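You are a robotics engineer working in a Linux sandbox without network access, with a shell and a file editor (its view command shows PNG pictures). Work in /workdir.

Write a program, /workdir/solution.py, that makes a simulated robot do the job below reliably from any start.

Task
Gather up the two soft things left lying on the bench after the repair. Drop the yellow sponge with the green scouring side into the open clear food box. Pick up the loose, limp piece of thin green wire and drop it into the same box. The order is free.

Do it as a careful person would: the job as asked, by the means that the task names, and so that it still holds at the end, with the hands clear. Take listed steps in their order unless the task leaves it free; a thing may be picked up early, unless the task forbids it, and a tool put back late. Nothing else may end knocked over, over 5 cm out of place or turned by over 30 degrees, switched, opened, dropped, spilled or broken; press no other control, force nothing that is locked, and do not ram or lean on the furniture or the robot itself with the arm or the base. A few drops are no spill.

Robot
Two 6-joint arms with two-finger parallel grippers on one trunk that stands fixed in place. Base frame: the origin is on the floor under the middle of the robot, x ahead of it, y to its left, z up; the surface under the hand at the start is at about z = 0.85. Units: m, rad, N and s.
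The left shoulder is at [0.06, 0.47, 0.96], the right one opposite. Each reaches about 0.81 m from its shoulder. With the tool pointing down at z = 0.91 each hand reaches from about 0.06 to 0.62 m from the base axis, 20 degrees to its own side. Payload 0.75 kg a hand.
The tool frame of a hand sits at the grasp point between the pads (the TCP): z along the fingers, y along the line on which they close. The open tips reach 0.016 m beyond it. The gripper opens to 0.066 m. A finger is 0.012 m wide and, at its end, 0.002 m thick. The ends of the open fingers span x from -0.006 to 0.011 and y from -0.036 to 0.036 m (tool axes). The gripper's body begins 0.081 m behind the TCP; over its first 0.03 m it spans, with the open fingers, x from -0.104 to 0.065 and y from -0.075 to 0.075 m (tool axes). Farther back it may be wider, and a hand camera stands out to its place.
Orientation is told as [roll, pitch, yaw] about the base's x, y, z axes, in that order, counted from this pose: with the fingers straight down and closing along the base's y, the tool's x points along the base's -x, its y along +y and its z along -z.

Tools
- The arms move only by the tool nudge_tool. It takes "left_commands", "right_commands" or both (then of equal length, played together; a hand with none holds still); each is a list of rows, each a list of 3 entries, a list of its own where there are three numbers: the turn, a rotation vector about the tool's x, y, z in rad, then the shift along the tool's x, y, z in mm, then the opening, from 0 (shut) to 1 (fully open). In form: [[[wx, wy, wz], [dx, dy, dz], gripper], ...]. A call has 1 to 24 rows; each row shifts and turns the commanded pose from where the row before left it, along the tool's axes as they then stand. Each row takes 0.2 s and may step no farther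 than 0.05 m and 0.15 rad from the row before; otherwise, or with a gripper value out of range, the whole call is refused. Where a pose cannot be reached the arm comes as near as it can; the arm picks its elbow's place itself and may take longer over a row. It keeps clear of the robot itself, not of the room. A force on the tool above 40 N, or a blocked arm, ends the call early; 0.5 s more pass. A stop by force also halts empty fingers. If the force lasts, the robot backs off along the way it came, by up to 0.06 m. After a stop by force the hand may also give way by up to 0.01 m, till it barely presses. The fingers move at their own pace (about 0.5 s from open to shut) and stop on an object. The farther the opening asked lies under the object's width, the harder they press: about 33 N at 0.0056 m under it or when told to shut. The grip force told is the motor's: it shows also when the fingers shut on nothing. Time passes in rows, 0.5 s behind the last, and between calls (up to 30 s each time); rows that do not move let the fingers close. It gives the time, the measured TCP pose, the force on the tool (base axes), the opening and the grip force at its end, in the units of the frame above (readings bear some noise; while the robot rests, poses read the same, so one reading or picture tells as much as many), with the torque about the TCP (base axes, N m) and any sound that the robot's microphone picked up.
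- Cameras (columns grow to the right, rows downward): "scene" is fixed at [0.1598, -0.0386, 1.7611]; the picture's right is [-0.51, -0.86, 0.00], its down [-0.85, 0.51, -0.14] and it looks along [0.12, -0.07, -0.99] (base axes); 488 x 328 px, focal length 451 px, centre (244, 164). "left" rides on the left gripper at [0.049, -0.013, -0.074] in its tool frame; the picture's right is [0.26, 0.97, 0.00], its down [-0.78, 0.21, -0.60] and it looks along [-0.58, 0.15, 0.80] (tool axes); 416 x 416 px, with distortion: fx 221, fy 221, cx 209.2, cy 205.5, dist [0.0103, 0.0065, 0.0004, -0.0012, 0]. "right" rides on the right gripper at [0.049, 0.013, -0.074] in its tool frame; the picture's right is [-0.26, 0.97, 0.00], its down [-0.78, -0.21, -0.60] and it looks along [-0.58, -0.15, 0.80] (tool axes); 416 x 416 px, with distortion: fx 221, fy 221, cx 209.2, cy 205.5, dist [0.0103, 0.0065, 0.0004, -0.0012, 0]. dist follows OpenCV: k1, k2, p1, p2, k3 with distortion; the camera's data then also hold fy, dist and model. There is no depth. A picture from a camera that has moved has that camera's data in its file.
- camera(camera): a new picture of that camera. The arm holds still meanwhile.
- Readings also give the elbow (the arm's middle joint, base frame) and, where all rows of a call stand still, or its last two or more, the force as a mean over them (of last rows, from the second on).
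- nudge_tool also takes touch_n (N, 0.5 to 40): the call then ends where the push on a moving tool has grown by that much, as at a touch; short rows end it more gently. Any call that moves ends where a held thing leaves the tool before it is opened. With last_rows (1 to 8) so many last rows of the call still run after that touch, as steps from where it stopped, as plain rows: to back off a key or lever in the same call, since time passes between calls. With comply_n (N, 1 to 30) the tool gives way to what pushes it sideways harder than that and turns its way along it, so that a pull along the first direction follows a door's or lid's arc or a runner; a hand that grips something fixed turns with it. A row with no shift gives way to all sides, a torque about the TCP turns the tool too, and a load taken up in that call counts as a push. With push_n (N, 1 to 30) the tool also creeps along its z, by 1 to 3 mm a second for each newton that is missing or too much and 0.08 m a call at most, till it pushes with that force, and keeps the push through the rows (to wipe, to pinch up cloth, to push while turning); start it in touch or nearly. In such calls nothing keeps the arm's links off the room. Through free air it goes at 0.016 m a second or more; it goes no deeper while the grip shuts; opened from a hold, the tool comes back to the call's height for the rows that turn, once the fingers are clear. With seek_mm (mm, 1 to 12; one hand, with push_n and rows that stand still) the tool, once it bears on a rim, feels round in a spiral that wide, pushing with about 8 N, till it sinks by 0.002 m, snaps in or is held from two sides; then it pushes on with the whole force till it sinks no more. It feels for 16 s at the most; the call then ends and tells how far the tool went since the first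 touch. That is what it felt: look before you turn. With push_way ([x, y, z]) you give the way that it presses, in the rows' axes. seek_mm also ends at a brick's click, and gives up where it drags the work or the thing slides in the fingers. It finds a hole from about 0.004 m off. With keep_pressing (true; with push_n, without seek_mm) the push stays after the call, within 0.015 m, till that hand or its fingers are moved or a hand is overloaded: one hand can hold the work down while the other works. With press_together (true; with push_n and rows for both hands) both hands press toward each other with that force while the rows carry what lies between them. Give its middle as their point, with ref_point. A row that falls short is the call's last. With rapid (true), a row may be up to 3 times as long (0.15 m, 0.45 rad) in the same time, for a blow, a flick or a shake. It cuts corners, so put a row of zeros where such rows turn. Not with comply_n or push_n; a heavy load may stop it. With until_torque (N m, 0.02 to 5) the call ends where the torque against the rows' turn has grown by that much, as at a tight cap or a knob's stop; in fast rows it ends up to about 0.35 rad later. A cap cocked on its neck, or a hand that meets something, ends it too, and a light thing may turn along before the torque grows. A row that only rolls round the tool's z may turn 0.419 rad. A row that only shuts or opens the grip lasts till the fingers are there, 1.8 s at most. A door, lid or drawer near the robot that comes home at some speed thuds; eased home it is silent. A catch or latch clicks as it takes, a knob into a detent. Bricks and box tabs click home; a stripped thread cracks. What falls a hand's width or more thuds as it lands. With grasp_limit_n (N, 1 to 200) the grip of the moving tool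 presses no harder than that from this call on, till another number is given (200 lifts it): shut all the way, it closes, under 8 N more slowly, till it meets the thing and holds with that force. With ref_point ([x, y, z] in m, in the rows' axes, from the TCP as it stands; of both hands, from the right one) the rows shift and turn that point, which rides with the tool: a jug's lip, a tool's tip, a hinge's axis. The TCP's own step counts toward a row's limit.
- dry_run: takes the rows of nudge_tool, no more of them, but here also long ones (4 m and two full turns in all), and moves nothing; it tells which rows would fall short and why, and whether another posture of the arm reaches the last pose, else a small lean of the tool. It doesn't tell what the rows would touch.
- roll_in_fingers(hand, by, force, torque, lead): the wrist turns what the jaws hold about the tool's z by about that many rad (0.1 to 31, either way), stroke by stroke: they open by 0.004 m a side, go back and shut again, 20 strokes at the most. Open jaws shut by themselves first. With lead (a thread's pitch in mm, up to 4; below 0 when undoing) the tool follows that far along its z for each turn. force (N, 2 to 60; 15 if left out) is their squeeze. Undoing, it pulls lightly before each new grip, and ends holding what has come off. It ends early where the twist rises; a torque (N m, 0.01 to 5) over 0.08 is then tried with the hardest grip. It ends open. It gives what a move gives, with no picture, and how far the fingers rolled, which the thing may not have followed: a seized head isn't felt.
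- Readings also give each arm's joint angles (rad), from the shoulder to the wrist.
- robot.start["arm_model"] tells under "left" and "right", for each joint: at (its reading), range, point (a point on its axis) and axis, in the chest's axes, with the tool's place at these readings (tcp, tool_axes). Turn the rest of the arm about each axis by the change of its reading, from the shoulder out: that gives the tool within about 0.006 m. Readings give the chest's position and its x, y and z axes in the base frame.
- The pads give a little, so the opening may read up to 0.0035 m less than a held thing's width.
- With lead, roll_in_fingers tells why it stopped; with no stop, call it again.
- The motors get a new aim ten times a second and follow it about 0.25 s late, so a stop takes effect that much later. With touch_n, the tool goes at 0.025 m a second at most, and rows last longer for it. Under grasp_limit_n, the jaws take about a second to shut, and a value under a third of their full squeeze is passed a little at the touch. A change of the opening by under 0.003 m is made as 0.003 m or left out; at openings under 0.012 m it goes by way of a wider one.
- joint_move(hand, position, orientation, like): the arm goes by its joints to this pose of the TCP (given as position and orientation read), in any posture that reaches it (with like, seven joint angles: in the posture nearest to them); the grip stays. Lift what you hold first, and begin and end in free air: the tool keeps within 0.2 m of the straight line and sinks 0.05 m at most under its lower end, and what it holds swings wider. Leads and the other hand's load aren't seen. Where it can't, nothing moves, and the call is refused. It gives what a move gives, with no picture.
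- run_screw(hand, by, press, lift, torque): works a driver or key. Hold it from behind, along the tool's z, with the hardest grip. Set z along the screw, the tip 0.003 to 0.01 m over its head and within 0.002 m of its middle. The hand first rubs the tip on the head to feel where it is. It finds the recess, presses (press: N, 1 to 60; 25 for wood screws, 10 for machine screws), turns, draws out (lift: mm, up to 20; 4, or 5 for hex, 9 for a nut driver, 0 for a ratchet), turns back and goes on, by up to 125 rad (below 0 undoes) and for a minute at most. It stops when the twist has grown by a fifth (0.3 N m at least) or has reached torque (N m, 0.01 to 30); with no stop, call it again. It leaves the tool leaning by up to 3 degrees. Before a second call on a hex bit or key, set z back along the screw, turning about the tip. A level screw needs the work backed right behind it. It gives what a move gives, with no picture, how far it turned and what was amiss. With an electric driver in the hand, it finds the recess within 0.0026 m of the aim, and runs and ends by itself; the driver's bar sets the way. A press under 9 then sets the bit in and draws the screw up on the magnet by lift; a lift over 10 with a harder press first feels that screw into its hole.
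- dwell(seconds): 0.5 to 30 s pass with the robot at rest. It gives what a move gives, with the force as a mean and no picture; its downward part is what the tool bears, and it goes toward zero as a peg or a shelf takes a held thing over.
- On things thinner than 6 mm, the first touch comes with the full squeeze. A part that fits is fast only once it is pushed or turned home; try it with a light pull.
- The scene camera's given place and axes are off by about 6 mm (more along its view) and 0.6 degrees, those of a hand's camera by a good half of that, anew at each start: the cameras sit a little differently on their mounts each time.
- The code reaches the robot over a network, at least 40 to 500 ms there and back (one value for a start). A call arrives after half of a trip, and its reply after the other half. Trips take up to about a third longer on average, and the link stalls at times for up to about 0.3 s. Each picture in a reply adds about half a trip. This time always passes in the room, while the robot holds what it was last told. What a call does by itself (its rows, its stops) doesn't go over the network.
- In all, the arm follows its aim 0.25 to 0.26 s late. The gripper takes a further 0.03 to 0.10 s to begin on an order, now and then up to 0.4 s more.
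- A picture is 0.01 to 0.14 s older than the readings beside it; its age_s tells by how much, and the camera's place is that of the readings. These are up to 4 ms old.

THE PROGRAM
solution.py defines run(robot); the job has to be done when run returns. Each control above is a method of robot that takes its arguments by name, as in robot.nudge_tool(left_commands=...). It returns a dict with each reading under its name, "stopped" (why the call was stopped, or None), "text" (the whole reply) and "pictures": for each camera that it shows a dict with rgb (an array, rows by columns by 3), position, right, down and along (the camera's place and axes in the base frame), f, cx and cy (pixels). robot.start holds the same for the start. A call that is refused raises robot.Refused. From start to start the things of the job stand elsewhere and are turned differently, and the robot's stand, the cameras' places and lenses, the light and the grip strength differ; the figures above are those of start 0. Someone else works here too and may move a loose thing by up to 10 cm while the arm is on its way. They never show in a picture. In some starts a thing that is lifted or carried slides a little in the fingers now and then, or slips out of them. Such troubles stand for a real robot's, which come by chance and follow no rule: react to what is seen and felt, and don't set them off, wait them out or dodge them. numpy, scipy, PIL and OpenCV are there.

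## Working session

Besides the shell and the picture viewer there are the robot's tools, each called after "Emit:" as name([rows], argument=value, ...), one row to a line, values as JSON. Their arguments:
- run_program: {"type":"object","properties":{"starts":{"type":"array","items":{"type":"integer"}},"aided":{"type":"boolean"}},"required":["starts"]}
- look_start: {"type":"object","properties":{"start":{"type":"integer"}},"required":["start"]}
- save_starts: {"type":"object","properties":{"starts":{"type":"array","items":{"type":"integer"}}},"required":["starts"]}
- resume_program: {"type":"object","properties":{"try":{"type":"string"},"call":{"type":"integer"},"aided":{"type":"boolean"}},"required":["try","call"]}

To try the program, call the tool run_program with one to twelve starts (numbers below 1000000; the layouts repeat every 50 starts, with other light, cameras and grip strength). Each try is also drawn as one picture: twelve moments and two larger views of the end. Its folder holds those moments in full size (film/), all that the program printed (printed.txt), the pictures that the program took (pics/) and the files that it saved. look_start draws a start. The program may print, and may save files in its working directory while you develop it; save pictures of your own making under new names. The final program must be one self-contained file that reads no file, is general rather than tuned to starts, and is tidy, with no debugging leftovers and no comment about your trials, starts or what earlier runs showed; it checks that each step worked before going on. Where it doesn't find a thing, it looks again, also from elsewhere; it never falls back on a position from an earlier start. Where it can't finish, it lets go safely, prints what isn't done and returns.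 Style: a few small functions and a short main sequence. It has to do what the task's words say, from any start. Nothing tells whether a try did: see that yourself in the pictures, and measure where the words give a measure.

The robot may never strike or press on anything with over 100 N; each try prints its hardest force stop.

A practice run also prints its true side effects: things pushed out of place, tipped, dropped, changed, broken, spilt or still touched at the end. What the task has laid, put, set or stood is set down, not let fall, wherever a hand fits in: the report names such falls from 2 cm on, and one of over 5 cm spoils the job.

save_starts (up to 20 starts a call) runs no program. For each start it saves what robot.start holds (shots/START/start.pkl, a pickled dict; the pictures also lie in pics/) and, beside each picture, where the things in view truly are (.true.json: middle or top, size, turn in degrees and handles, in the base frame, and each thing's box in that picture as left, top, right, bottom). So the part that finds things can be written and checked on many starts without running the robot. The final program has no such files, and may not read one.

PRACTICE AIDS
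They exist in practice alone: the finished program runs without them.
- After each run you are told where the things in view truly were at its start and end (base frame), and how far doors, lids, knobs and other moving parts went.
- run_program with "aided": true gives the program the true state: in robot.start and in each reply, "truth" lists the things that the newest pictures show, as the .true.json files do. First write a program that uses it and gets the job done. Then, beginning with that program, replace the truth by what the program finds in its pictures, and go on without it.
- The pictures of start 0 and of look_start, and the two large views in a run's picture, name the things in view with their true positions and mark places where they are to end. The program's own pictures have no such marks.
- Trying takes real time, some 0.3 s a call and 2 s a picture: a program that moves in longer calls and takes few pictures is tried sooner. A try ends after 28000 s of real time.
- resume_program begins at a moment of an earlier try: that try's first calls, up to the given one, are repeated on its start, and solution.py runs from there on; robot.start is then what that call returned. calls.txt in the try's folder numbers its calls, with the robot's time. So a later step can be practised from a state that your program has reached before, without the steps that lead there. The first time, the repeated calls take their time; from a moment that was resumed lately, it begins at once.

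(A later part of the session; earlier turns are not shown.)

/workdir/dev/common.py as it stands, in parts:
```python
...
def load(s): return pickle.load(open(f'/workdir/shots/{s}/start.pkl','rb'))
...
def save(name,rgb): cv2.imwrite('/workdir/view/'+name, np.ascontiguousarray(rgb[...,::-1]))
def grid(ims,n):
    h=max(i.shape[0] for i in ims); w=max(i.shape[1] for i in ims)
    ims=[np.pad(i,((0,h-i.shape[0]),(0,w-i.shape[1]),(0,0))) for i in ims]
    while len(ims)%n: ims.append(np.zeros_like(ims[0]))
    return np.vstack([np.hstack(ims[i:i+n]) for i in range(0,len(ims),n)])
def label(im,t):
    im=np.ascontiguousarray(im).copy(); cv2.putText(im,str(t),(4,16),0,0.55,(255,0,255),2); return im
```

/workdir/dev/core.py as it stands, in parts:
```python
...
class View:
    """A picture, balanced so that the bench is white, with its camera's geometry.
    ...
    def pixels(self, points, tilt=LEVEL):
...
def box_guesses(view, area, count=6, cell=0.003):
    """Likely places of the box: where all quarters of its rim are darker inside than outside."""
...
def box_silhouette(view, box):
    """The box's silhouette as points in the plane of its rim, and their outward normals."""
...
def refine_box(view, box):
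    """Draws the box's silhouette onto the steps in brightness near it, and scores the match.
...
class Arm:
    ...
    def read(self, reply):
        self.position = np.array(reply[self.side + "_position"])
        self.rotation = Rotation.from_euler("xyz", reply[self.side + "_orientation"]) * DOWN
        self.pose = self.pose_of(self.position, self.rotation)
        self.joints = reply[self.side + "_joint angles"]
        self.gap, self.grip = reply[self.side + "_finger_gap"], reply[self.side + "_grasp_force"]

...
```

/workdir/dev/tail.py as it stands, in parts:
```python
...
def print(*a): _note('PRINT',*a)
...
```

```bash
cd /workdir; sed -n 420,1000p solution.py
```

```text
        self.partner = self.pick_pose = self.pick_grip = None
        picture = robot.start["pictures"][side]
        self.camera_offset = self.rotation.inv().apply(picture["position"] - self.position)
        self.camera_rotation = self.rotation.inv() * rotation_of_camera(picture)
        self.corner_pixels = [], []
        self.view_of(picture)

    def read(self, reply):
        self.position = np.array(reply[self.side + "_position"])
        self.rotation = Rotation.from_euler("xyz", reply[self.side + "_orientation"]) * DOWN
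        self.pose = self.pose_of(self.position, self.rotation)
        self.joints = reply[self.side + "_joint angles"]
        self.gap, self.grip = reply[self.side + "_finger_gap"], reply[self.side + "_grasp_force"]

    def pose_of(self, position, rotation):
        yaw, *lean = (rotation * DOWN.inv()).as_euler("zxy")
        yaw = wrap(yaw + 0.6 * self.outward) - 0.6 * self.outward
        return np.r_[position - rotation.apply(HAND_LENGTH * UP), yaw, lean]

    def place(self, offset, tilt=LEVEL):
        """Where points given in the tool's axes are."""
        return self.position + (tilt * self.rotation).apply(offset)

    def distance(self, points):
        return norm((points - self.shoulder)[..., :2])

    def bearing(self, point):
        return np.arctan2(*(point - self.shoulder)[1::-1])

    def holds(self):
        return self.grip > LEAST_GRIP and self.opening < OPEN

    def reach(self, point, heading, offset=(0, 0, 0), tilt=LEVEL, near=None, roll_cost=3, roll=0, pitch=0):
        """The pose nearest to this roll and pitch that brings `offset` (tool axes) to `point`, and its cost.

        The fingers close across `heading`, with the yaw nearest to `near` or to the arm's bearing.
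        """
        near = self.bearing(point) if near is None else near
        rolls, pitches = np.radians(np.mgrid[-50:51, -50:51].reshape(2, -1))
        yaws = np.full_like(rolls, near + wrap(heading - near, np.pi))
        rotations = Rotation.from_euler("xyz", np.c_[rolls, pitches, yaws]) * DOWN
        positions, rotations = point - rotations.apply(offset), tilt.inv() * rotations
        lack = norm(positions - rotations.apply(HAND_LENGTH * UP) - self.shoulder) - ARM_LENGTH
        costs = (pitches - pitch) ** 2 + roll_cost * (rolls - roll) ** 2 + 1000 * lack.clip(0)
        best = np.argmin(costs)
        return self.pose_of(positions[best], rotations[best]), costs[best]

    def over(self, box):
        """The most upright pose for a drop into the box, and its cost."""
        return self.reach(box.top + 0.06 * UP, box.yaw, FINGER_TIP)

    def drops_well(self, box):
        """Whether this arm is upright enough over the box, or the other one is not much better."""
        return self.over(box)[1] <= max(MOST_LEAN ** 2, 2 * self.partner.over(box)[1])

    def rows_to(self, aim, step, rest):
        """Even rows from the commanded pose to `aim`, with `rest` still ones after them."""
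        change = aim - self.aim
        swing = norm(change[4:])
        count = 1 + int(max((norm(change[:3]) + HAND_LENGTH * swing) / step, (abs(change[3]) + swing) / 0.14))
        poses = [self.aim + change * min(1, k / count) for k in range(count + rest + 1)]
        return [[(rotation_of(a).inv() * rotation_of(b)).as_rotvec().tolist(),
                 (1000 * rotation_of(a).inv().apply(tcp_of(b) - tcp_of(a))).tolist(), self.opening / OPEN]
                for a, b in zip(poses, poses[1:])]

    def play(self, rows, **options):
        """Returns why the rows ended early, or None."""
        for first in range(0, len(rows), 24):
            reply = self.robot.nudge_tool(**{self.side + "_commands": rows[first:first + 24]}, **options)
            self.read(reply)
            if reply["stopped"] or "out of reach" in reply["text"]:
                self.aim = self.pose
                return reply["stopped"] or f"the {self.side} arm fell short"
        return None

    def go(self, aim, step=0.03, rest=0, **options):
        """Moves the commanded pose to `aim`. A soft load may be reported lost while it is still held."""
        for _ in range(8):
            trouble = self.play(self.rows_to(aim, step, rest), **options)
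            if trouble is None:
                self.aim = aim
                return
            if not ("left the tool" in trouble and self.holds()):
                break
        raise Setback(trouble)

    def close_in(self, point, offset, tilt=LEVEL, within=0.001):
        """Brings `offset` (tool axes) down to `point`.

        Shoulder and elbow stick when they reverse, so they only sink; the wrist steers.
        """
        for _ in range(8):
            x, y, z = point - self.place(offset, tilt)
            if np.hypot(x, y) < within and z > -0.002:
                return
            sink = min(0.75 * z, -0.002) if z <= -0.002 else 0
            self.go(self.aim + [0, 0, sink, 0, y / HAND_LENGTH, -x / HAND_LENGTH], 0.012)

    def set_opening(self, opening, rest=0, **options):
        self.opening = opening
        self.play(self.rows_to(self.aim, 1, rest), **options)

    def rise(self, height=TRAVEL_HEIGHT):
        """Goes straight up to that height, leaning over where the arm gets too short."""
        if tcp_of(self.aim)[2] < height - 0.005:
            pose = self.aim + np.r_[(height - tcp_of(self.aim)[2]) * UP, 0, 0, 0]
            if norm(pose[:3] - self.shoulder) > ARM_LENGTH:
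                pose = self.reach(tcp_of(pose), self.aim[3], near=self.aim[3], roll_cost=1)[0]
            self.go(pose, 0.02)

    def note_pick(self, grip):
        self.pick_pose, self.pick_grip = self.pose, grip

    def return_to_pick(self):
        """Goes back down to just above where the last load was picked up."""
        if norm((self.pose - self.pick_pose)[:2]) > 0.04:
            self.rise()
            self.go(self.reach(np.r_[tcp_of(self.pick_pose)[:2], TRAVEL_HEIGHT], self.pick_pose[3],
                               near=self.pick_pose[3])[0])
        self.go(self.pick_pose + np.r_[RELEASE_HEIGHT * UP, 0, 0, 0], 0.015)

    def work_on_bench(self, *openings):
        """Feels for the bench, and sets these openings with the fingertips resting on it."""
        self.go(self.aim, rest=8, push_n=3, grasp_limit_n=FULL_SQUEEZE)
        for opening in openings:
            self.set_opening(opening, rest=5, push_n=3)
        self.aim = np.r_[self.pose[:3] - 0.008 * UP, self.aim[3:]]

    def park(self):
        """Goes out of the scene camera's way; the move by joints sets the commanded pose exactly."""
        position, orientation = [0.24, 0.56 * self.outward, BENCH + 0.25], [0, 0, -0.3 * self.outward]
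        if norm(self.position - position) > 0.05:
            self.rise()
            self.opening = OPEN
            self.go(self.pose_of(position, turn(orientation[2]) * DOWN), 0.04)
            self.read(self.robot.joint_move(hand=self.side, position=position, orientation=orientation,
                                            like=self.joints))

    def view_of(self, picture):
        """A picture of the hand camera, corrected by the open fingertips for how it sits on its mount."""
        self.rotation = rotation_of_camera(picture) * self.camera_rotation.inv()
        self.position = picture["position"] - self.rotation.apply(self.camera_offset)
        view, corners = View(picture, self.position), self.place(TIP_CORNERS)
        if self.gap > OPEN - 0.001 and self.position[2] > BENCH + 0.08:
            for seen, corner, other in zip(self.corner_pixels, corners, corners[::-1]):
                pixel = finger_corner(view, corner, other)
                seen += [] if pixel is None else [pixel]
                seen.sort(key=lambda pixel: pixel[1])
        if all(self.corner_pixels):
            view.origin = eye_from_corners(view, corners, [seen[len(seen) // 2] for seen in self.corner_pixels])
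        return view

    def look(self):
        return self.view_of(self.robot.camera(camera=self.side)["pictures"][self.side])

    def look_at(self, point, heading, distance):
        """Brings the open hand over a point and takes a view from there."""
        self.rise()
        self.opening = OPEN
        self.go(self.reach(point, heading, (-0.22 * distance, 0, distance), roll_cost=1)[0])
        return self.look()


# ---------------------------------------------------------------- looking for things

def look_from_above(robot):
    return View(robot.camera(camera="scene")["pictures"]["scene"])


def search(name, find, arms):
    """Looks round the bench with the hands for what the scene camera does not show."""
    for arm in arms:
        for x, y in SEARCH_SPOTS:
            spot = np.array([x, y * arm.outward, BENCH])
            found = find(arm.look_at(spot, arm.bearing(spot), 0.19))
            if found is not None:
                arm.park()
                return found
        arm.park()
    raise Setback(f"the {name} is not to be seen")


def inspect(arm, rough):
    """Looks into the box; returns the view and the box as this hand sees it in this posture."""
    for distance in (0.115, 0.14, 0.095):
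        view = arm.look_at(rough.top, rough.yaw, distance)
        box = find_box(view, area_round(rough.top, 0.04))
        if box and abs(wrap(box.yaw - rough.yaw, np.pi)) < 0.15:
            return view, box._replace(yaw=arm.pose[3] + wrap(box.yaw - arm.pose[3], np.pi))
    raise Setback("the box is not where it was")


def colour_at_tips(arm, within=14):
    """For each fingertip, whether the sponge or the wire's blue-green shows within so many pixels of it."""
    view = arm.look()
    red, green, blue = cv2.split(view.rgb)
    wire = (green - red > 0.03 + 0.2 * green) & (blue - red > 0.015 + 0.1 * green)
    pixels = np.argwhere(sponge_mask(view) | wire)[:, None, ::-1]
    tips = [arm.place([FINGER_TIP + [x, y, 0] for x in (-0.006, 0, 0.006)]) for y in (-arm.gap / 2, arm.gap / 2)]
    return np.array([np.sum(norm(pixels - view.pixels(tip)).min(1) < within) > 10 for tip in tips])


def load_clings(arm):
    """Whether something stays at a fingertip while the hand swings forward."""
    tips, aim = colour_at_tips(arm), arm.aim
    if tips.any():
        arm.go(aim - [0, 0, 0, 0, 0, 0.35], 0.02)
        tips &= colour_at_tips(arm)
        arm.go(aim, 0.02)
    return tips.any()


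def free_spot(scene, box, arms, cell=0.005):
    """A place on the bare bench that both arms reach well."""
    grid = np.mgrid[0.15:0.6:cell, -0.3:0.3:cell, BENCH:1:1][..., 0].transpose(1, 2, 0)
    bare = scene.sample(cv2.erode(scene.rgb.min(-1), square(3)), grid) > 0.5
    bare[3:] &= bare[:-3].copy()    # more room toward the bench's near edge
    bare &= beyond_rim(box, grid.reshape(-1, 3)).reshape(bare.shape) > 0.01
    room = cell * cv2.distanceTransform(bare.astype(np.uint8), cv2.DIST_L2, 5)
    costs = np.max([arm.distance(grid) for arm in arms], axis=0) + 15 * (0.075 - room).clip(0)
    return grid[np.unravel_index(np.argmin(costs), costs.shape)]


# ---------------------------------------------------------------- picking up

def examine_sponge(arm, sponge, _box):
    """The sponge as the hand sees it from close above, or None if it is not there."""
    seen = find_sponge(arm.look_at(sponge.top, sponge.yaw, 0.13))
    return seen if seen is not None and norm((seen.top - sponge.top)[:2]) < 0.05 else None


def follow_sponge(view, sponge):
    """The sponge as this view shows it, if it shows it clearly, else as it was seen before."""
    seen = find_sponge(view)
    if seen is None or seen.score < 0.75:
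        return sponge
    if norm((seen.top - sponge.top)[:2]) > 0.02:
        raise Setback("the sponge has been moved")
    return seen


def straddle(arm, sponge, side, depth, pitch):
    """Brings the open fingertips down past the edges of the sponge, which is as wide as they are.

    The hand is slightly canted: the finger on `side` goes down first, by `depth`, and
    nudges the sponge along, so that the other one just clears its edge.
    """
    yaw = arm.pose[3] + wrap(sponge.yaw - arm.pose[3], np.pi)
    tip = FINGER_TIP + [0, side * OPEN / 2, 0]

    def beside(gap, height):
        top = (sponge.top[2] + BENCH + sponge.size[2]) / 2 + 0.008 * abs(arm.rotation.apply([1, 0, 0])[2])
        return np.r_[sponge.top[:2], top] + turn(yaw).apply([0, side * (OPEN / 2 + gap), height])

    def canted(height):
        return arm.reach(beside(0.003, height), yaw, tip, sponge.tilt, yaw, 30, -side * CANT, pitch)[0]

    arm.go(canted(0.05), 0.02)
    sponge = follow_sponge(arm.look(), sponge)
    for height in (0.035, 0.02):
        arm.go(arm.aim + canted(height) - arm.pose)
    sponge = follow_sponge(arm.look(), sponge)
    for gap, height in ((0.003, -depth), (-0.003, -depth), (-0.004, -0.014)):
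        arm.close_in(beside(gap, height), tip, sponge.tilt, 0.0015)
    return sponge


def edge_caught(arm, sponge):
    """Whether a finger is seen to dent or tip the flat-lying sponge; a far leaning hand cannot tell."""
    if sponge.size[1] < FLAT_GRIP.shut or norm(arm.pose[4:]) > 0.4:
        return False
    seen = find_sponge(arm.look())
    return seen is None or seen.score < 0.75 or (seen.tilt * sponge.tilt.inv()).magnitude() > 0.03


def pick_sponge(arm, sponge, box):
    """Grips the sponge across its width and lifts it; returns its corners in the tool's axes.

    If the hand will have to lean far over the box, it leans here too, so that the sponge lands flat.
    """
    away = np.copysign(1, arm.rotation.apply([0, 1, 0]) @ (sponge.top - box.top))
    pitch = np.clip(pitch_of(arm.over(box)[0]) + MOST_SLOPE, -MOST_SLOPE, 0) if arm.drops_well(box) else 0
    for side, depth in ((away, 0.0035), (-away, 0.001), (away, 0.006)):
        sponge = straddle(arm, sponge, side, depth, pitch)
        arm.note_pick(FLAT_GRIP)
        if not edge_caught(arm, sponge):
            break
    arm.close_in(arm.place((0, 0, 0.013)), (0, 0, 0), within=0.002)
    held = (sponge.tilt * arm.rotation).inv().apply(sponge_corners(sponge) - arm.position)
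    for grip in (FLAT_GRIP, SIDE_GRIP):
        if not arm.holds():
            arm.note_pick(grip)
            arm.set_opening(grip.shut, grasp_limit_n=FULL_SQUEEZE)
    arm.rise()
    if not arm.holds():
        raise Setback("the fingers missed the sponge")
    return held - [0, held[:, 1].mean(), 0]


def stretch_of(wire, index):
    """The middle and the direction of the stretch of wire round one of its points."""
    around = wire[norm(wire - wire[index]) < 0.01]
    return around.mean(0), direction(around)


def wire_grasp(wire, box):
    """The stretch to pinch: near the wire's middle, and clear of the box."""
    farthest = norm(wire[:, None] - wire).max(1)
    return stretch_of(wire, np.argmin(farthest + 2 * (0.035 - beyond_rim(box, wire)).clip(0)))


def examine_wire(arm, wire, box):
    """The wire as the hand sees it from close above, or None if it is not there."""
    point, heading = wire_grasp(wire, box)
    seen = find_wire(arm.look_at(point, heading, 0.14), area_round(point, 0.08))
    return seen if seen is not None and norm(seen - point).min() < 0.05 else None


def follow_wire(view, point):
    """The middle of the stretch of wire at the point; the point itself if a finger hides the wire there."""
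    for pixels in wire_strands(view):
        piece = view.on_plane(pixels, BENCH)
        if norm(piece - point).min() < 0.015:
            return stretch_of(piece, np.argmin(norm(piece - point)))[0]
    if view.sample(view.grey, point[None, None]) > 0.4:
        raise Setback("the wire has been moved")
    return point


def pick_wire(arm, wire, box):
    """Pinches the wire and lifts it; returns its points in the tool's axes."""
    point, heading = wire_grasp(wire, box)
    shape = turn(-heading).apply(wire - point) * [1, 0.5, 0]    # its bend will partly roll downward
    arm.opening = WIRE_GRIP.release
    arm.go(arm.reach(point + 0.045 * UP, heading, FINGER_TIP, near=arm.pose[3])[0])
    for clearance in (0.014, 0.012):
        point = follow_wire(arm.look(), point)
        arm.close_in(point + clearance * UP, FINGER_TIP, within=0.002)
    arm.work_on_bench(0.005)
    arm.set_opening(WIRE_GRIP.shut, grasp_limit_n=GENTLE_SQUEEZE)
    held = FINGER_TIP + (arm.rotation.inv() * turn(heading)).apply(shape)
    arm.note_pick(WIRE_GRIP)
    arm.rise()
    if not colour_at_tips(arm, 30).any():
        raise Setback("the fingers missed the wire")
    return held


# ---------------------------------------------------------------- letting go

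def hand_outline(opening):
    """Points on the fingers' flanks, the camera and the gripper's body, in the tool's axes."""
    back = np.linspace(0, 0.097, 25)
    flanks = [np.c_[x + widening * back, side * (opening / 2 + 0.003 + 0.4 * back), 0.016 - back]
              for side in (-1, 1) for x, widening in ((0.011, 0.2), (-0.006, -0.2))]
    body = [[x, y, -0.081] for x in (-0.104, 0, 0.065) for y in (-0.075, 0, 0.075)]
    return np.vstack(flanks + [body, [0.07, 0, -0.06]])


def depth_of(held, rotation):
    """How far the load or the fingers reach down below the load's middle."""
    return -rotation.apply(np.vstack([held, TIP_CORNERS]) - middle_of(held))[:, 2].min()


def carry(arm, held, point, heading, tilt=LEVEL):
    """Brings the load well clear above a point, with its length along `heading` and as level as it can be."""
    height = 0.07
    for _ in range(2):
        pose = arm.reach(point + height * UP, heading + direction(held), middle_of(held), tilt, heading,
                         pitch=pitch_of(arm.pick_pose))[0]
        height = max(height, 0.04 + depth_of(held, rotation_of(pose)))
    arm.go(pose, 0.02)
    if not arm.holds():
        raise Setback("the load has slipped out of the fingers")


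def set_down(arm, held, spot, heading):
    """Lays the load on the bench."""
    carry(arm, held, spot + 0.06 * UP, arm.bearing(spot) + wrap(heading - arm.bearing(spot), np.pi))
    arm.close_in(spot + (depth_of(held, arm.rotation) + RELEASE_HEIGHT) * UP, middle_of(held), within=0.006)
    arm.set_opening(arm.pick_grip.release, rest=2)


def drop_in(arm, held, box):
    """Lowers the load into the box as far as the opening hand fits, and lets it go."""
    opening, middle = arm.pick_grip.release, middle_of(held)
    hand = (turn(-box.yaw) * box.tilt * arm.rotation).apply(hand_outline(opening) - middle)
    over_rim = outside(hand, BOX_SIZE, BOX_CORNER) > -BOX_FLANGE
    lowest = max(0.004 - hand[over_rim, 2].min(), 0.025 - BOX_SIZE[2])
    for height in (depth_of(held, box.tilt * arm.rotation) + 0.01, lowest):
        arm.close_in(box.top + height * UP, middle, box.tilt, 0.002)
    arm.set_opening(opening, rest=2)
    if arm.gap < opening - 0.0008:      # fingers that bear on the rim would lift the box
        arm.set_opening(arm.gap - 0.008)


def empty_hand(arm):
    """Leaves the hand raised and empty; returns whether it was empty already.

    What is still held is put back. What clings to a finger is stripped off by
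    shutting and opening on the bench.
    """
    for attempt in range(5):
        arm.rise()
        if arm.pick_pose is None or not (arm.holds() or load_clings(arm)):
            arm.pick_pose = None
            return attempt == 0
        arm.return_to_pick()
        if arm.holds():
            arm.set_opening(arm.pick_grip.release, rest=2)
        else:
            arm.work_on_bench(*arm.pick_grip)
    return False


# ---------------------------------------------------------------- the job

class Item:
    """A thing to fetch: the steps that are special to it, and how the work on it stands."""

    def __init__(self, name, find, middle, examine, pick, is_in):
        self.name, self.find, self.middle = name, find, middle
        self.examine, self.pick, self.is_in = examine, pick, is_in
        self.done, self.tries = False, 0
        self.mirages = []   # places where it was sighted, but not found on a closer look


def choose_arm(arms, place, scene, box):
    """The arm to pick up what lies at `place`. A thing is handed on only if that brings it nearer."""
    first, second = sorted(arms, key=lambda arm: 100 * max(arm.distance(place) - PICK_RANGE, 0)
                           + min(arm.over(box)[1], 2))
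    if first.drops_well(box) or second.distance(place) > second.distance(free_spot(scene, box, arms)) + 0.03:
        return first
    return second


def same_place(box, other):
    return norm((box.top - other.top)[:2]) < 0.008 and abs(wrap(box.yaw - other.yaw, np.pi)) < 0.1


def deliver(arm, held, scene, rough, box):
    """Drops the load in the box, following it if it is moved; returns where the scene shows the box.

    If only the other arm gets at the box, the load is laid down within its reach instead.
    """
    unmoved = False
    for _ in range(4):
        if not arm.drops_well(rough):
            spot = free_spot(scene, rough, [arm, arm.partner])
            set_down(arm, held, spot, arm.partner.bearing(spot))
            return None
        carry(arm, held, box.top, box.yaw, box.tilt)
        glimpse = refine_box(look_from_above(arm.robot), rough)
        if unmoved or (glimpse.score > 0.22 and same_place(glimpse, rough)):
            drop_in(arm, held, box)
            return rough
        carry(arm, held, box.top + [0, 0.2 * arm.outward, 0], box.yaw, box.tilt)
        seen = find_box(look_from_above(arm.robot), area_round(rough.top, 0.12))
        if seen is None:
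            break
        unmoved = same_place(seen, rough)
        shift, twist = np.r_[(seen.top - rough.top)[:2], 0], wrap(seen.yaw - rough.yaw, np.pi)
        box, rough = box._replace(top=box.top + shift, yaw=box.yaw + twist), seen
    raise Setback("the box is not where it was")


def astray(item, scene, box):
    """The thing, if the scene camera shows it outside the box, but not where it has misled twice."""
    thing = item.find(scene)
    if thing is None or beyond_rim(box, item.middle(thing)) < 0.005:
        return None
    return thing if sum(norm(place - item.middle(thing)) < 0.04 for place in item.mirages) < 2 else None


def fetch(item, arms, scene, rough):
    """One attempt at a thing; it is done once it is seen in the box."""
    thing = astray(item, scene, rough)
    if thing is None:
        arm = min(arms, key=lambda arm: arm.over(rough)[1])
        item.done = item.is_in(*inspect(arm, rough))
        if item.done:
            return
        arm.park()
        thing = search(item.name, item.find, arms)
        if beyond_rim(rough, item.middle(thing)) < -0.015:
            raise Setback(f"the {item.name} is in the box, but not well in")
    arm = choose_arm(arms, item.middle(thing), scene, rough)
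    box = inspect(arm, rough)[1] if arm.drops_well(rough) else rough
    seen = item.examine(arm, thing, box)
    if seen is None:
        item.mirages.append(item.middle(thing))
        raise Setback(f"the {item.name} is not where it was")
    item.done = False
    rough = deliver(arm, item.pick(arm, seen, box), scene, rough, box)
    item.done = empty_hand(arm) and rough is not None and item.is_in(*inspect(arm, rough))


def clear_away(arms):
    for arm in arms:
        with suppress(Setback, arm.robot.Refused):
            empty_hand(arm)
        for _ in range(3):
            with suppress(Setback, arm.robot.Refused):
                arm.park()


def run(robot):
    arms = right, left = Arm(robot, "right"), Arm(robot, "left")
    right.partner, left.partner = left, right
    items = [Item("wire", find_wire, middle_of, examine_wire, pick_wire, wire_is_in),
             Item("sponge", find_sponge, lambda sponge: sponge.top, examine_sponge, pick_sponge, sponge_is_in)]
    for _ in range(ATTEMPTS):
        try:
            clear_away(arms)
            scene = look_from_above(robot)
            box = find_box(scene) or search("box", find_box, arms)
            left_out = [item for item in items if not item.done or astray(item, scene, box) is not None]
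            if not left_out:
                break
            item = min(left_out, key=lambda item: item.tries // PATIENCE)
            item.tries += 1
            fetch(item, arms, scene, box)
        except (Setback, robot.Refused) as setback:
            print("Starting over:", setback)
    clear_away(arms)
    for item in items:
        if not item.done:
            print(f"Not done: the {item.name} was not seen in the box.")
```

```bash
cd /workdir; ls runs | tail -25; ls runs/047_start3138; ls runs/047_start3138/pics | head -50; cat runs/047_start3138/printed.txt | head -30; cat dev/seq.py; cat dev/fin.py; cat dev/build.sh
```

```text
045_start207
045_start208
045_start210
045_start211
045_start228
046_start35
046_start36
046_start37
046_start38
046_start39
046_start40
046_start41
046_start42
046_start43
046_start44
047_start1087
047_start2092
047_start3138
047_start4166
047_start45
047_start46
047_start47
047_start48
047_start49
047_start5219
calls.txt
film
film.png
pics
printed.txt
solution.py
000_left.json
000_left.png
000_right.json
000_right.png
000_scene.json
000_scene.png
006_scene.json
006_scene.png
009_right.json
009_right.png
011_right.json
011_right.png
014_right.json
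014_right.png
022_right.json
022_right.png
033_right.json
033_right.png
037_scene.json
037_scene.png
039_left.json
039_left.png
042_left.json
042_left.png
044_left.json
044_left.png
047_left.json
047_left.png
054_left.json
054_left.png
056_scene.json
056_scene.png
067_left.json
067_left.png
070_left.json
070_left.png
073_left.json
073_left.png
077_scene.json
077_scene.png
079_right.json
079_right.png
082_right.json
082_right.png
085_right.json
085_right.png
093_right.json
093_right.png
107_right.json
107_right.png
Starting over: the box is not to be seen
Starting over: the box is not to be seen
Starting over: the box is not to be seen
Starting over: the box is not to be seen
Starting over: the box is not to be seen
Starting over: the box is not to be seen
Starting over: the box is not to be seen
Starting over: the box is not to be seen
Starting over: the box is not to be seen
Starting over: the box is not to be seen
Starting over: the box is not to be seen
Starting over: the box is not to be seen
Starting over: the box is not to be seen
Starting over: the box is not to be seen
Starting over: the box is not to be seen
Starting over: the box is not to be seen
Starting over: the box is not to be seen
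Starting over: the box is not to be seen
Starting over: the box is not to be seen
Starting over: the box is not to be seen
import sys; from common import *
k=float(sys.argv[1]); ims=[]
for run in sys.argv[2:]:
    d=f'/workdir/runs/{run}'; P=[p for p in sorted(glob.glob(d+'/pics/*.png')) if '/000_' not in p]
    for p in P:
        im=cv2.imread(p)[...,::-1]; s=k*416/im.shape[1]
        ims.append(label(cv2.resize(im,None,fx=s,fy=s,interpolation=cv2.INTER_AREA),run[-2:]+' '+os.path.basename(p)[:5]))
save('a.png',grid(ims,int(1700/416/k)))
import sys; from common import *
ims=[]
for run in sys.argv[1:]:
    d=f'/workdir/runs/{run}'; P=sorted(glob.glob(d+'/pics/*.png'))
    rd=lambda p: cv2.imread(p)[...,::-1]
    hand=[p for p in P if 'scene' not in p]
    im=rd(hand[-1])[20:300,60:360]
    sc=rd([p for p in P if 'scene' in p][-1])
    ims.append(label(np.hstack([cv2.resize(im,(351,328)),cv2.resize(sc,(400,269)) if False else sc[:328,:488] if sc.shape[:2]==(328,488) else cv2.resize(sc,(488,328))]),run.split("start")[1]))
save('a.png',grid(ims,2))
cd /workdir/dev; cat p1.py p2.py > core.py; if [ "$1" = final ]; then cp core.py ../solution.py; else cat core.py tail.py $1 > ../solution.py; fi; python3 -c "import sys; sys.path.insert(0,'/workdir'); import solution"
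```

View /workdir/runs/047_start3138/film.png

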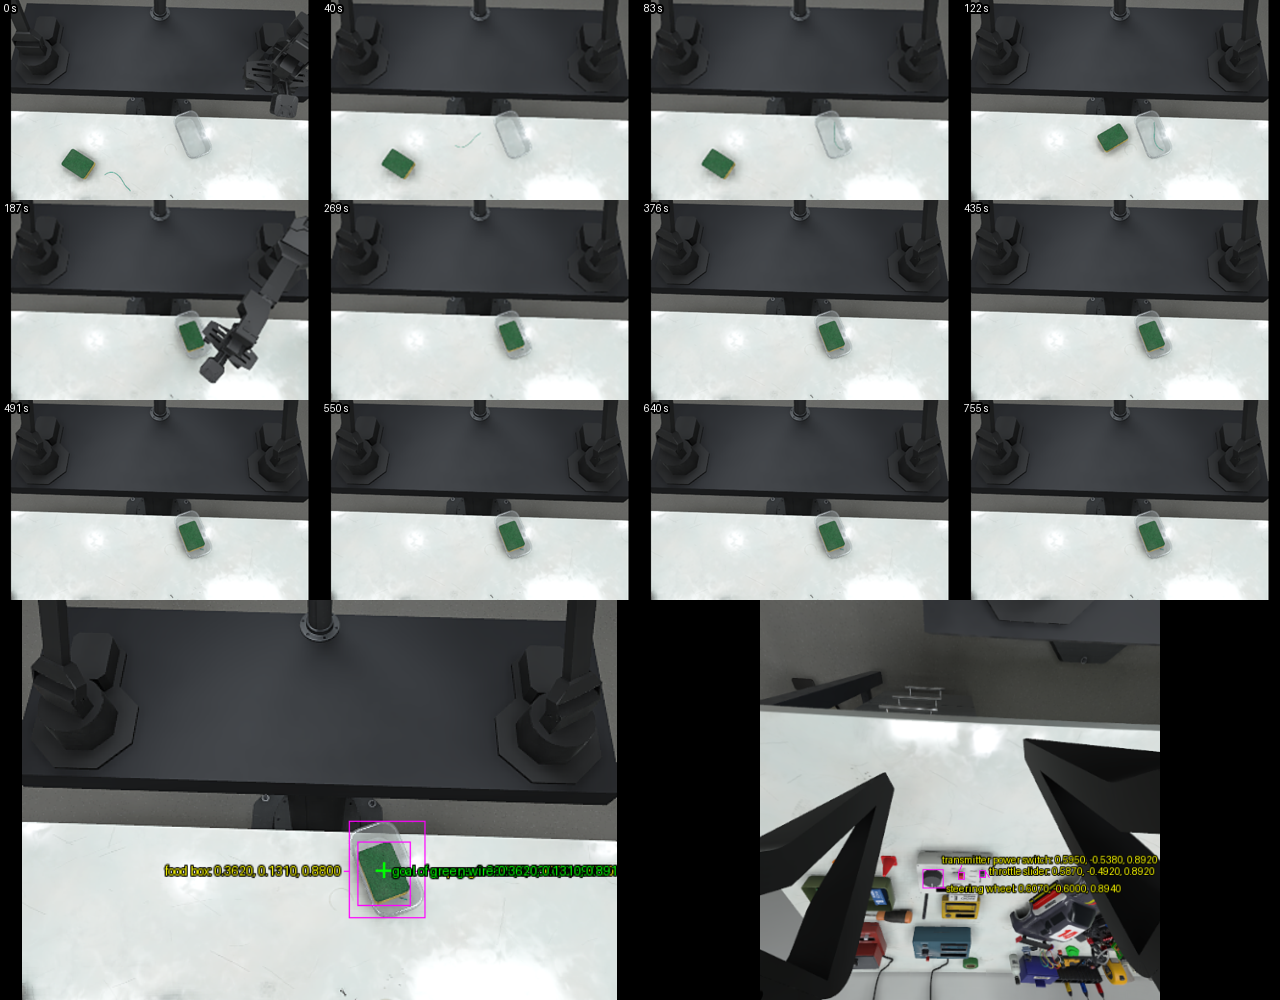

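```bash
cd /workdir; ls runs/047_start3138/pics | grep png | tr '\n' ' '; cat dev/common.py
```

```text
000_left.png 000_right.png 000_scene.png 006_scene.png 009_right.png 011_right.png 014_right.png 022_right.png 033_right.png 037_scene.png 039_left.png 042_left.png 044_left.png 047_left.png 054_left.png 056_scene.png 067_left.png 070_left.png 073_left.png 077_scene.png 079_right.png 082_right.png 085_right.png 093_right.png 107_right.png 109_right.png 114_scene.png 116_left.png 119_left.png 121_left.png 124_left.png 132_left.png 140_scene.png 151_left.png 153_left.png 156_scene.png 158_right.png 160_right.png 163_right.png 167_left.png 170_left.png 172_left.png 175_scene.png 177_right.png 179_right.png 181_right.png 186_left.png 188_left.png 190_left.png 194_scene.png 196_right.png 198_right.png 200_right.png 205_left.png 207_left.png 209_left.png 213_scene.png 215_right.png 217_right.png 219_right.png 224_left.png 226_left.png 228_left.png 232_scene.png 234_right.png 236_right.png 238_right.png 243_left.png 245_left.png 247_left.png 250_scene.png 252_right.png 254_right.png 256_right.png 261_left.png 263_left.png 265_left.png 268_scene.png 270_right.png 272_right.png 274_right.png 278_left.png 281_left.png 283_left.png 286_scene.png 288_right.png 290_right.png 292_right.png 296_left.png 299_left.png 301_left.png 304_scene.png 306_right.png 308_right.png 310_right.png 314_left.png 316_left.png 319_left.png 322_scene.png 324_right.png 326_right.png 328_right.png 332_left.png 334_left.png 336_left.png 340_scene.png 342_right.png 344_right.png 346_right.png 350_left.png 352_left.png 354_left.png 358_scene.png 360_right.png 362_right.png 364_right.png 368_left.png 370_left.png 372_left.png 376_scene.png 378_right.png 380_right.png 382_right.png 386_left.png 388_left.png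 390_left.png 394_scene.png 396_right.png 398_right.png 400_right.png 404_left.png 406_left.png 408_left.png 412_scene.png 414_right.png 416_right.png 418_right.png 422_left.png 424_left.png 426_left.png 429_scene.png 431_right.png 433_right.png 435_right.png 439_left.png 441_left.png 443_left.png 446_scene.png 448_right.png 450_right.png 452_right.png 456_left.png 458_left.png 460_left.png 463_scene.png 465_right.png 467_right.png 469_right.png 473_left.png 475_left.png 477_left.png 480_scene.png 482_right.png 484_right.png 486_right.png 490_left.png 492_left.png 494_left.png 497_scene.png 499_right.png 501_right.png 503_right.png 507_left.png 509_left.png 511_left.png import pickle, json, numpy as np, cv2, os, glob
def load(s): return pickle.load(open(f'/workdir/shots/{s}/start.pkl','rb'))
def truth(s):
    T={}
    for c in ('scene','right','left'):
        for t in json.load(open(f'/workdir/shots/{s}/pics/000_{c}.true.json'))['things']:
            T.setdefault(t['name'],t)
    return T
def save(name,rgb): cv2.imwrite('/workdir/view/'+name, np.ascontiguousarray(rgb[...,::-1]))
def grid(ims,n):
    h=max(i.shape[0] for i in ims); w=max(i.shape[1] for i in ims)
    ims=[np.pad(i,((0,h-i.shape[0]),(0,w-i.shape[1]),(0,0))) for i in ims]
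    while len(ims)%n: ims.append(np.zeros_like(ims[0]))
    return np.vstack([np.hstack(ims[i:i+n]) for i in range(0,len(ims),n)])
def label(im,t):
    im=np.ascontiguousarray(im).copy(); cv2.putText(im,str(t),(4,16),0,0.55,(255,0,255),2); return im
```

```bash
cd /workdir/dev; ls; cat > dbg3138.py <<'E'
import sys; from common import *
import core as S
def pic(run,name):
    d=f'/workdir/runs/{run}/pics/{name}'
    j=json.load(open(d+'.json')); j['rgb']=cv2.imread(d+'.png')[...,::-1]
    return j
run='047_start3138'
print(open(f'/workdir/runs/{run}/pics/156_scene.json').read()[:600])
print(open(f'/workdir/runs/{run}/pics/172_left.json').read()[:900])
E
python3 dbg3138.py
```

```text
a7.py
boxset.pkl
build.sh
bx.py
cl.py
common.py
core.py
crop.py
ct.pkl
ct.py
ct2.pkl
ct2.py
e1.py
e2.py
e3.py
e4.py
e5.py
e6.py
e7.py
e8.py
edge.py
f1.py
fin.py
fs.pkl
fs.py
geo.py
jumps.py
motion.py
ov.py
p1.py
p1_044.py
p1_old.py
p2.py
p2_040.py
p2_043.py
p2_044.py
p2_old.py
pics.py
pinch.py
piv.py
rel.py
seq.py
stats_x.py
summ.py
t1.py
t10.py
t11.py
t12.py
t2.py
t3.py
t4.py
t5.py
t6.py
t7.py
t8.py
t9.py
tail.py
thr.py
wp.py
wr.py
x1.py
x2.py
x3.py
x4.py
x5.py
x6.py
x7.py
xh.py
zp.pkl
zp.py
zs.py
{"position": [0.6088, 0.0246, 1.8222], "right": [-0.0261, 0.9997, 0.0], "down": [0.9274, 0.0242, -0.3733], "along": [-0.3732, -0.0097, -0.9277], "f": 450.6, "cx": 244.0, "cy": 164.0, "age_s": 0.08}
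{"position": [0.3101, 0.079, 1.1038], "right": [0.6519, 0.7582, -0.0083], "down": [0.5956, -0.5051, 0.6247], "along": [0.4694, -0.4122, -0.7809], "f": 221.0, "cx": 209.2, "cy": 205.5, "fy": 221.0, "dist": [0.0103, 0.0065, 0.0004, -0.0012, 0], "model": "radial", "age_s": 0.036}
```

```bash
cd /workdir/dev; cat > dbg3138.py <<'E'
import sys; from common import *
import core as S
def pic(run,name):
    d=f'/workdir/runs/{run}/pics/{name}'
    j=json.load(open(d+'.json')); j['rgb']=cv2.imread(d+'.png')[...,::-1]
    return j
run='047_start3138'
ims=[]
for n in ['006_scene','037_scene','077_scene','114_scene','156_scene','175_scene','194_scene','497_scene','153_left','163_right','170_left','172_left','190_left']:
    p=pic(run,n)
    piv=None
    if 'scene' not in n:
        ax=np.array([p['right'],p['down'],p['along']]); piv=np.array(p['position'])+0.09*ax[2]
    v=S.View(p,piv)
    G=S.box_guesses(v,S.WORK_AREA)
    R=[S.refine_box(v,g) for g in G]
    print(n,[(np.round(r.top[:2],3).tolist(),round(np.degrees(r.yaw)),round(r.score,2)) for r in R[:4]])
    b=max(R,key=lambda r:r.score)
    im=cv2.resize(np.ascontiguousarray(p['rgb']),None,fx=2,fy=2,interpolation=cv2.INTER_CUBIC)
    for q in v.pixels(S.box_silhouette(v,b)[0],b.tilt): cv2.circle(im,tuple(np.round(q*2+0.5).astype(int)),1,(255,0,0),-1)
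    if 'scene' in n: im=im[300:620,420:820]
    else: im=cv2.resize(im,(400,400),interpolation=cv2.INTER_AREA)
    ims.append(label(im,n))
save('a.png',grid(ims,4))
E
python3 dbg3138.py
```

```text
006_scene [([0.363, 0.129], 22, np.float32(0.81)), ([0.379, 0.135], 22, np.float32(0.29)), ([0.54, -0.18], 86, np.float32(0.04)), ([0.363, 0.129], 22, np.float32(0.81))]
037_scene [([0.363, 0.129], 22, np.float32(0.79)), ([0.375, 0.134], 22, np.float32(0.23)), ([0.363, 0.129], 22, np.float32(0.8)), ([0.362, 0.001], 97, np.float32(0.11))]
077_scene [([0.363, 0.131], 21, np.float32(0.79)), ([0.363, 0.131], 21, np.float32(0.79)), ([0.399, 0.144], 21, np.float32(0.27)), ([0.358, 0.214], 91, np.float32(0.12))]
114_scene [([0.363, 0.131], 21, np.float32(0.8)), ([0.363, 0.131], 21, np.float32(0.8)), ([0.404, 0.145], 20, np.float32(0.23)), ([0.365, 0.011], 133, np.float32(-0.05))]
156_scene [([0.364, 0.13], 20, np.float32(0.42)), ([0.349, 0.123], 18, np.float32(0.19)), ([0.379, 0.134], 22, np.float32(0.13)), ([0.521, 0.196], 92, 0)]
175_scene [([0.364, 0.13], 20, np.float32(0.43)), ([0.35, 0.123], 18, np.float32(0.19)), ([0.381, 0.135], 22, np.float32(0.17)), ([0.522, 0.197], 92, 0)]
194_scene [([0.364, 0.13], 20, np.float32(0.43)), ([0.349, 0.123], 18, np.float32(0.19)), ([0.38, 0.135], 22, np.float32(0.17)), ([0.52, 0.207], 93, 0)]
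497_scene [([0.364, 0.131], 20, np.float32(0.42)), ([0.349, 0.123], 18, np.float32(0.2)), ([0.38, 0.134], 22, np.float32(0.16)), ([0.521, 0.197], 91, 0)]
153_left [([0.366, 0.128], 24, np.float32(0.96)), ([0.386, 0.14], 24, np.float32(0.42)), ([0.404, 0.154], 24, np.float32(0.3)), ([0.386, 0.14], 24, np.float32(0.42))]
163_right [([0.453, -0.173], -3, np.float32(0.11)), ([0.442, -0.135], 0, np.float32(0.07)), ([0.417, -0.118], 165, 0), ([0.347, -0.01], 93, 0)]
170_left [([0.633, 0.179], 166, 0), ([0.503, 0.324], 5, np.float32(-0.0)), ([0.513, 0.292], 6, np.float32(0.04)), ([0.47, 0.275], 95, np.float32(0.01))]
172_left [([0.597, -0.337], 175, 0), ([0.45, -0.36], 99, 0), ([0.456, -0.417], 89, np.float32(-0.01)), ([0.608, -0.396], 86, np.float32(-0.07))]
190_left [([0.585, -0.292], 174, 0), ([0.463, -0.404], 104, 0), ([0.583, -0.355], 90, np.float32(-0.05)), ([0.459, -0.411], 115, 0)]
```

View /workdir/view/a.png

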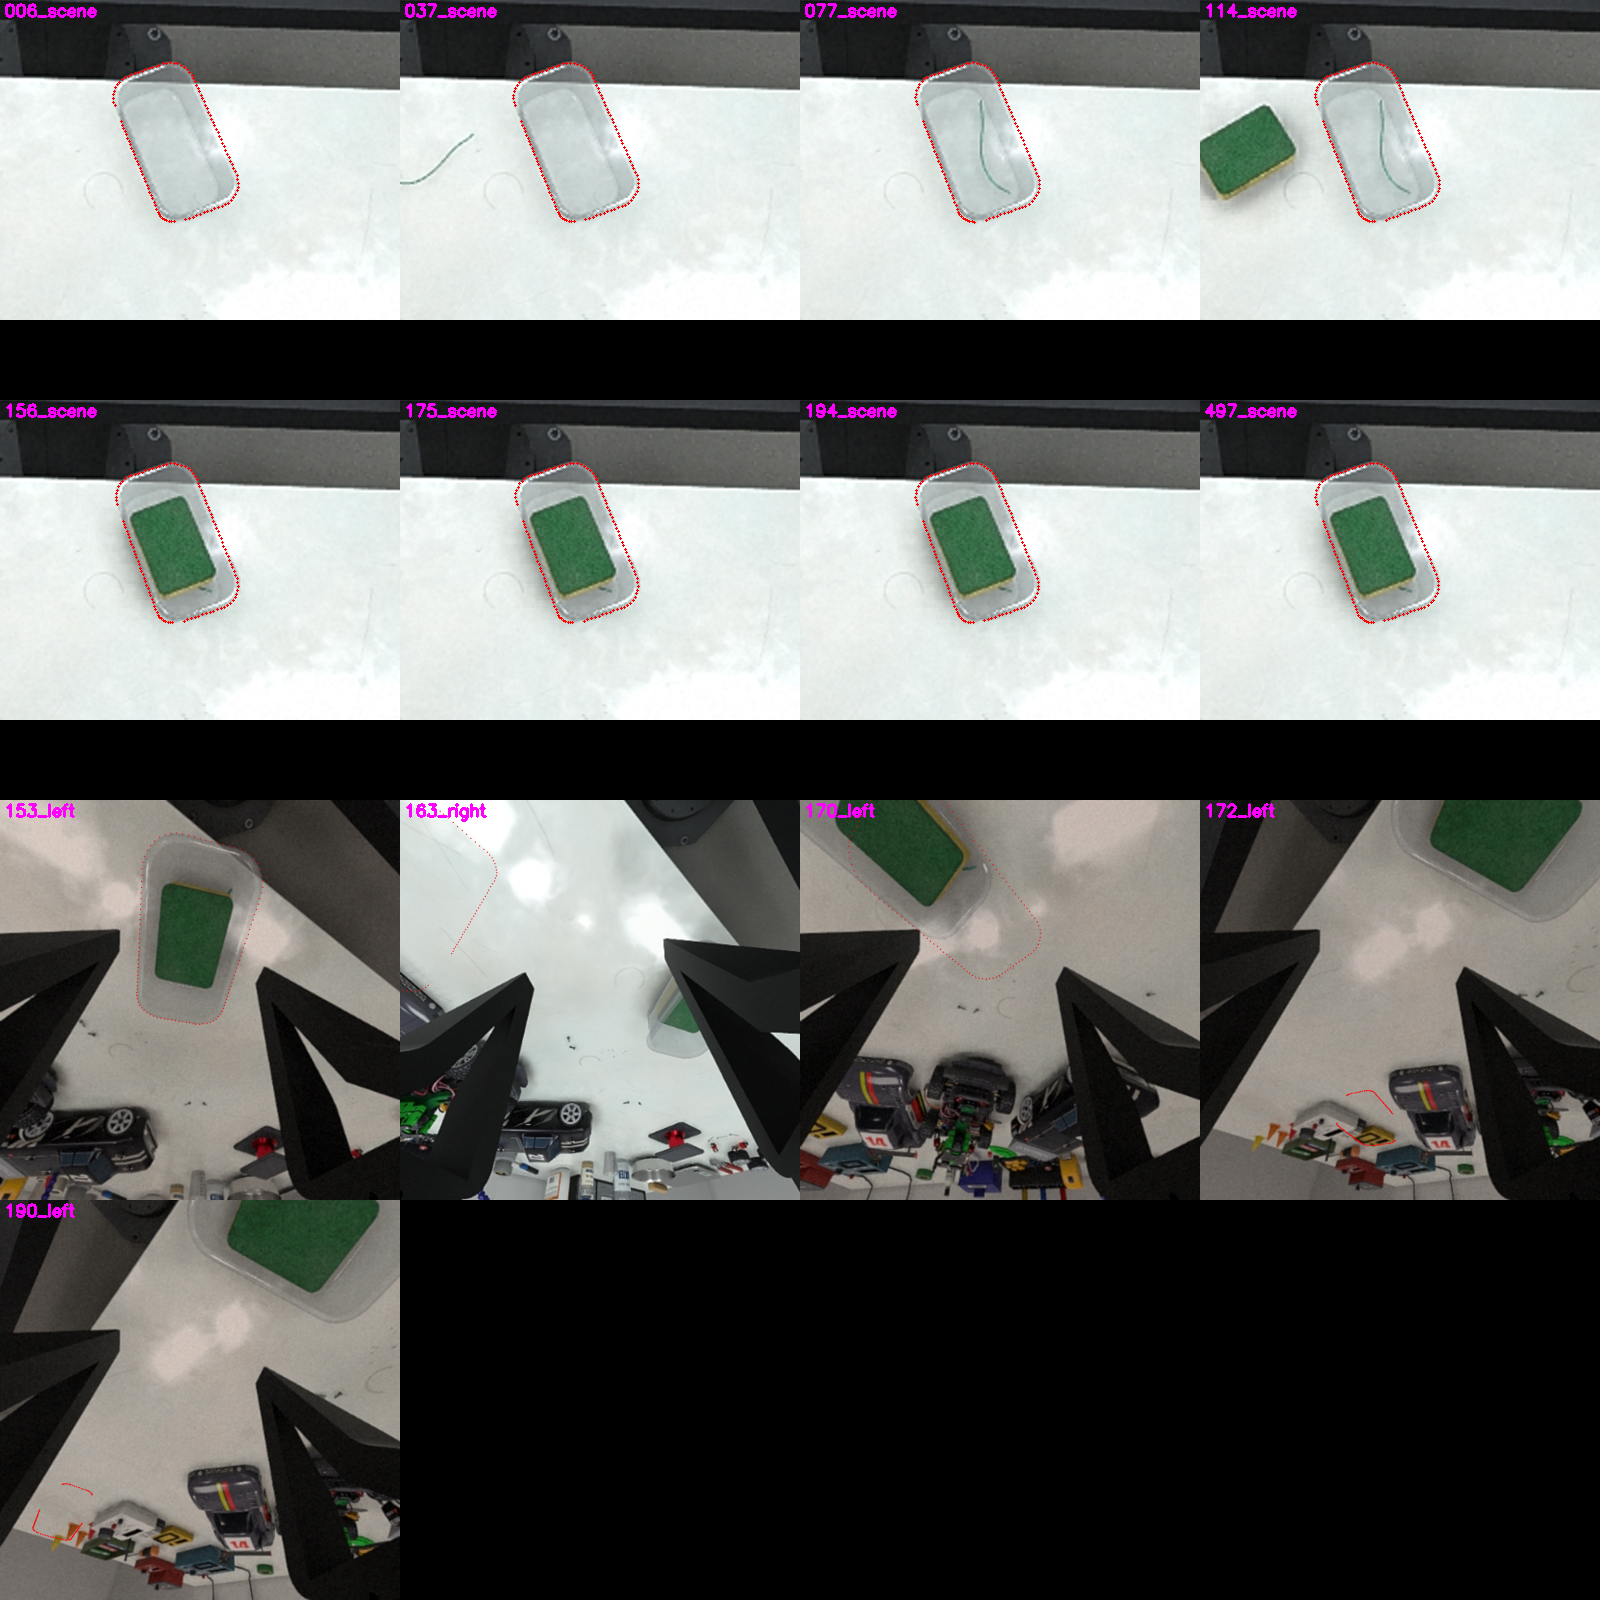

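```bash
cd /workdir/dev; cat ../runs/047_start49/printed.txt; echo ---; cat ../runs/047_start1087/printed.txt; echo ---; python3 seq.py 0.5 047_start49; cp ../view/a.png ../view/b.png; python3 seq.py 0.5 047_start1087
```

```text
---
---
```

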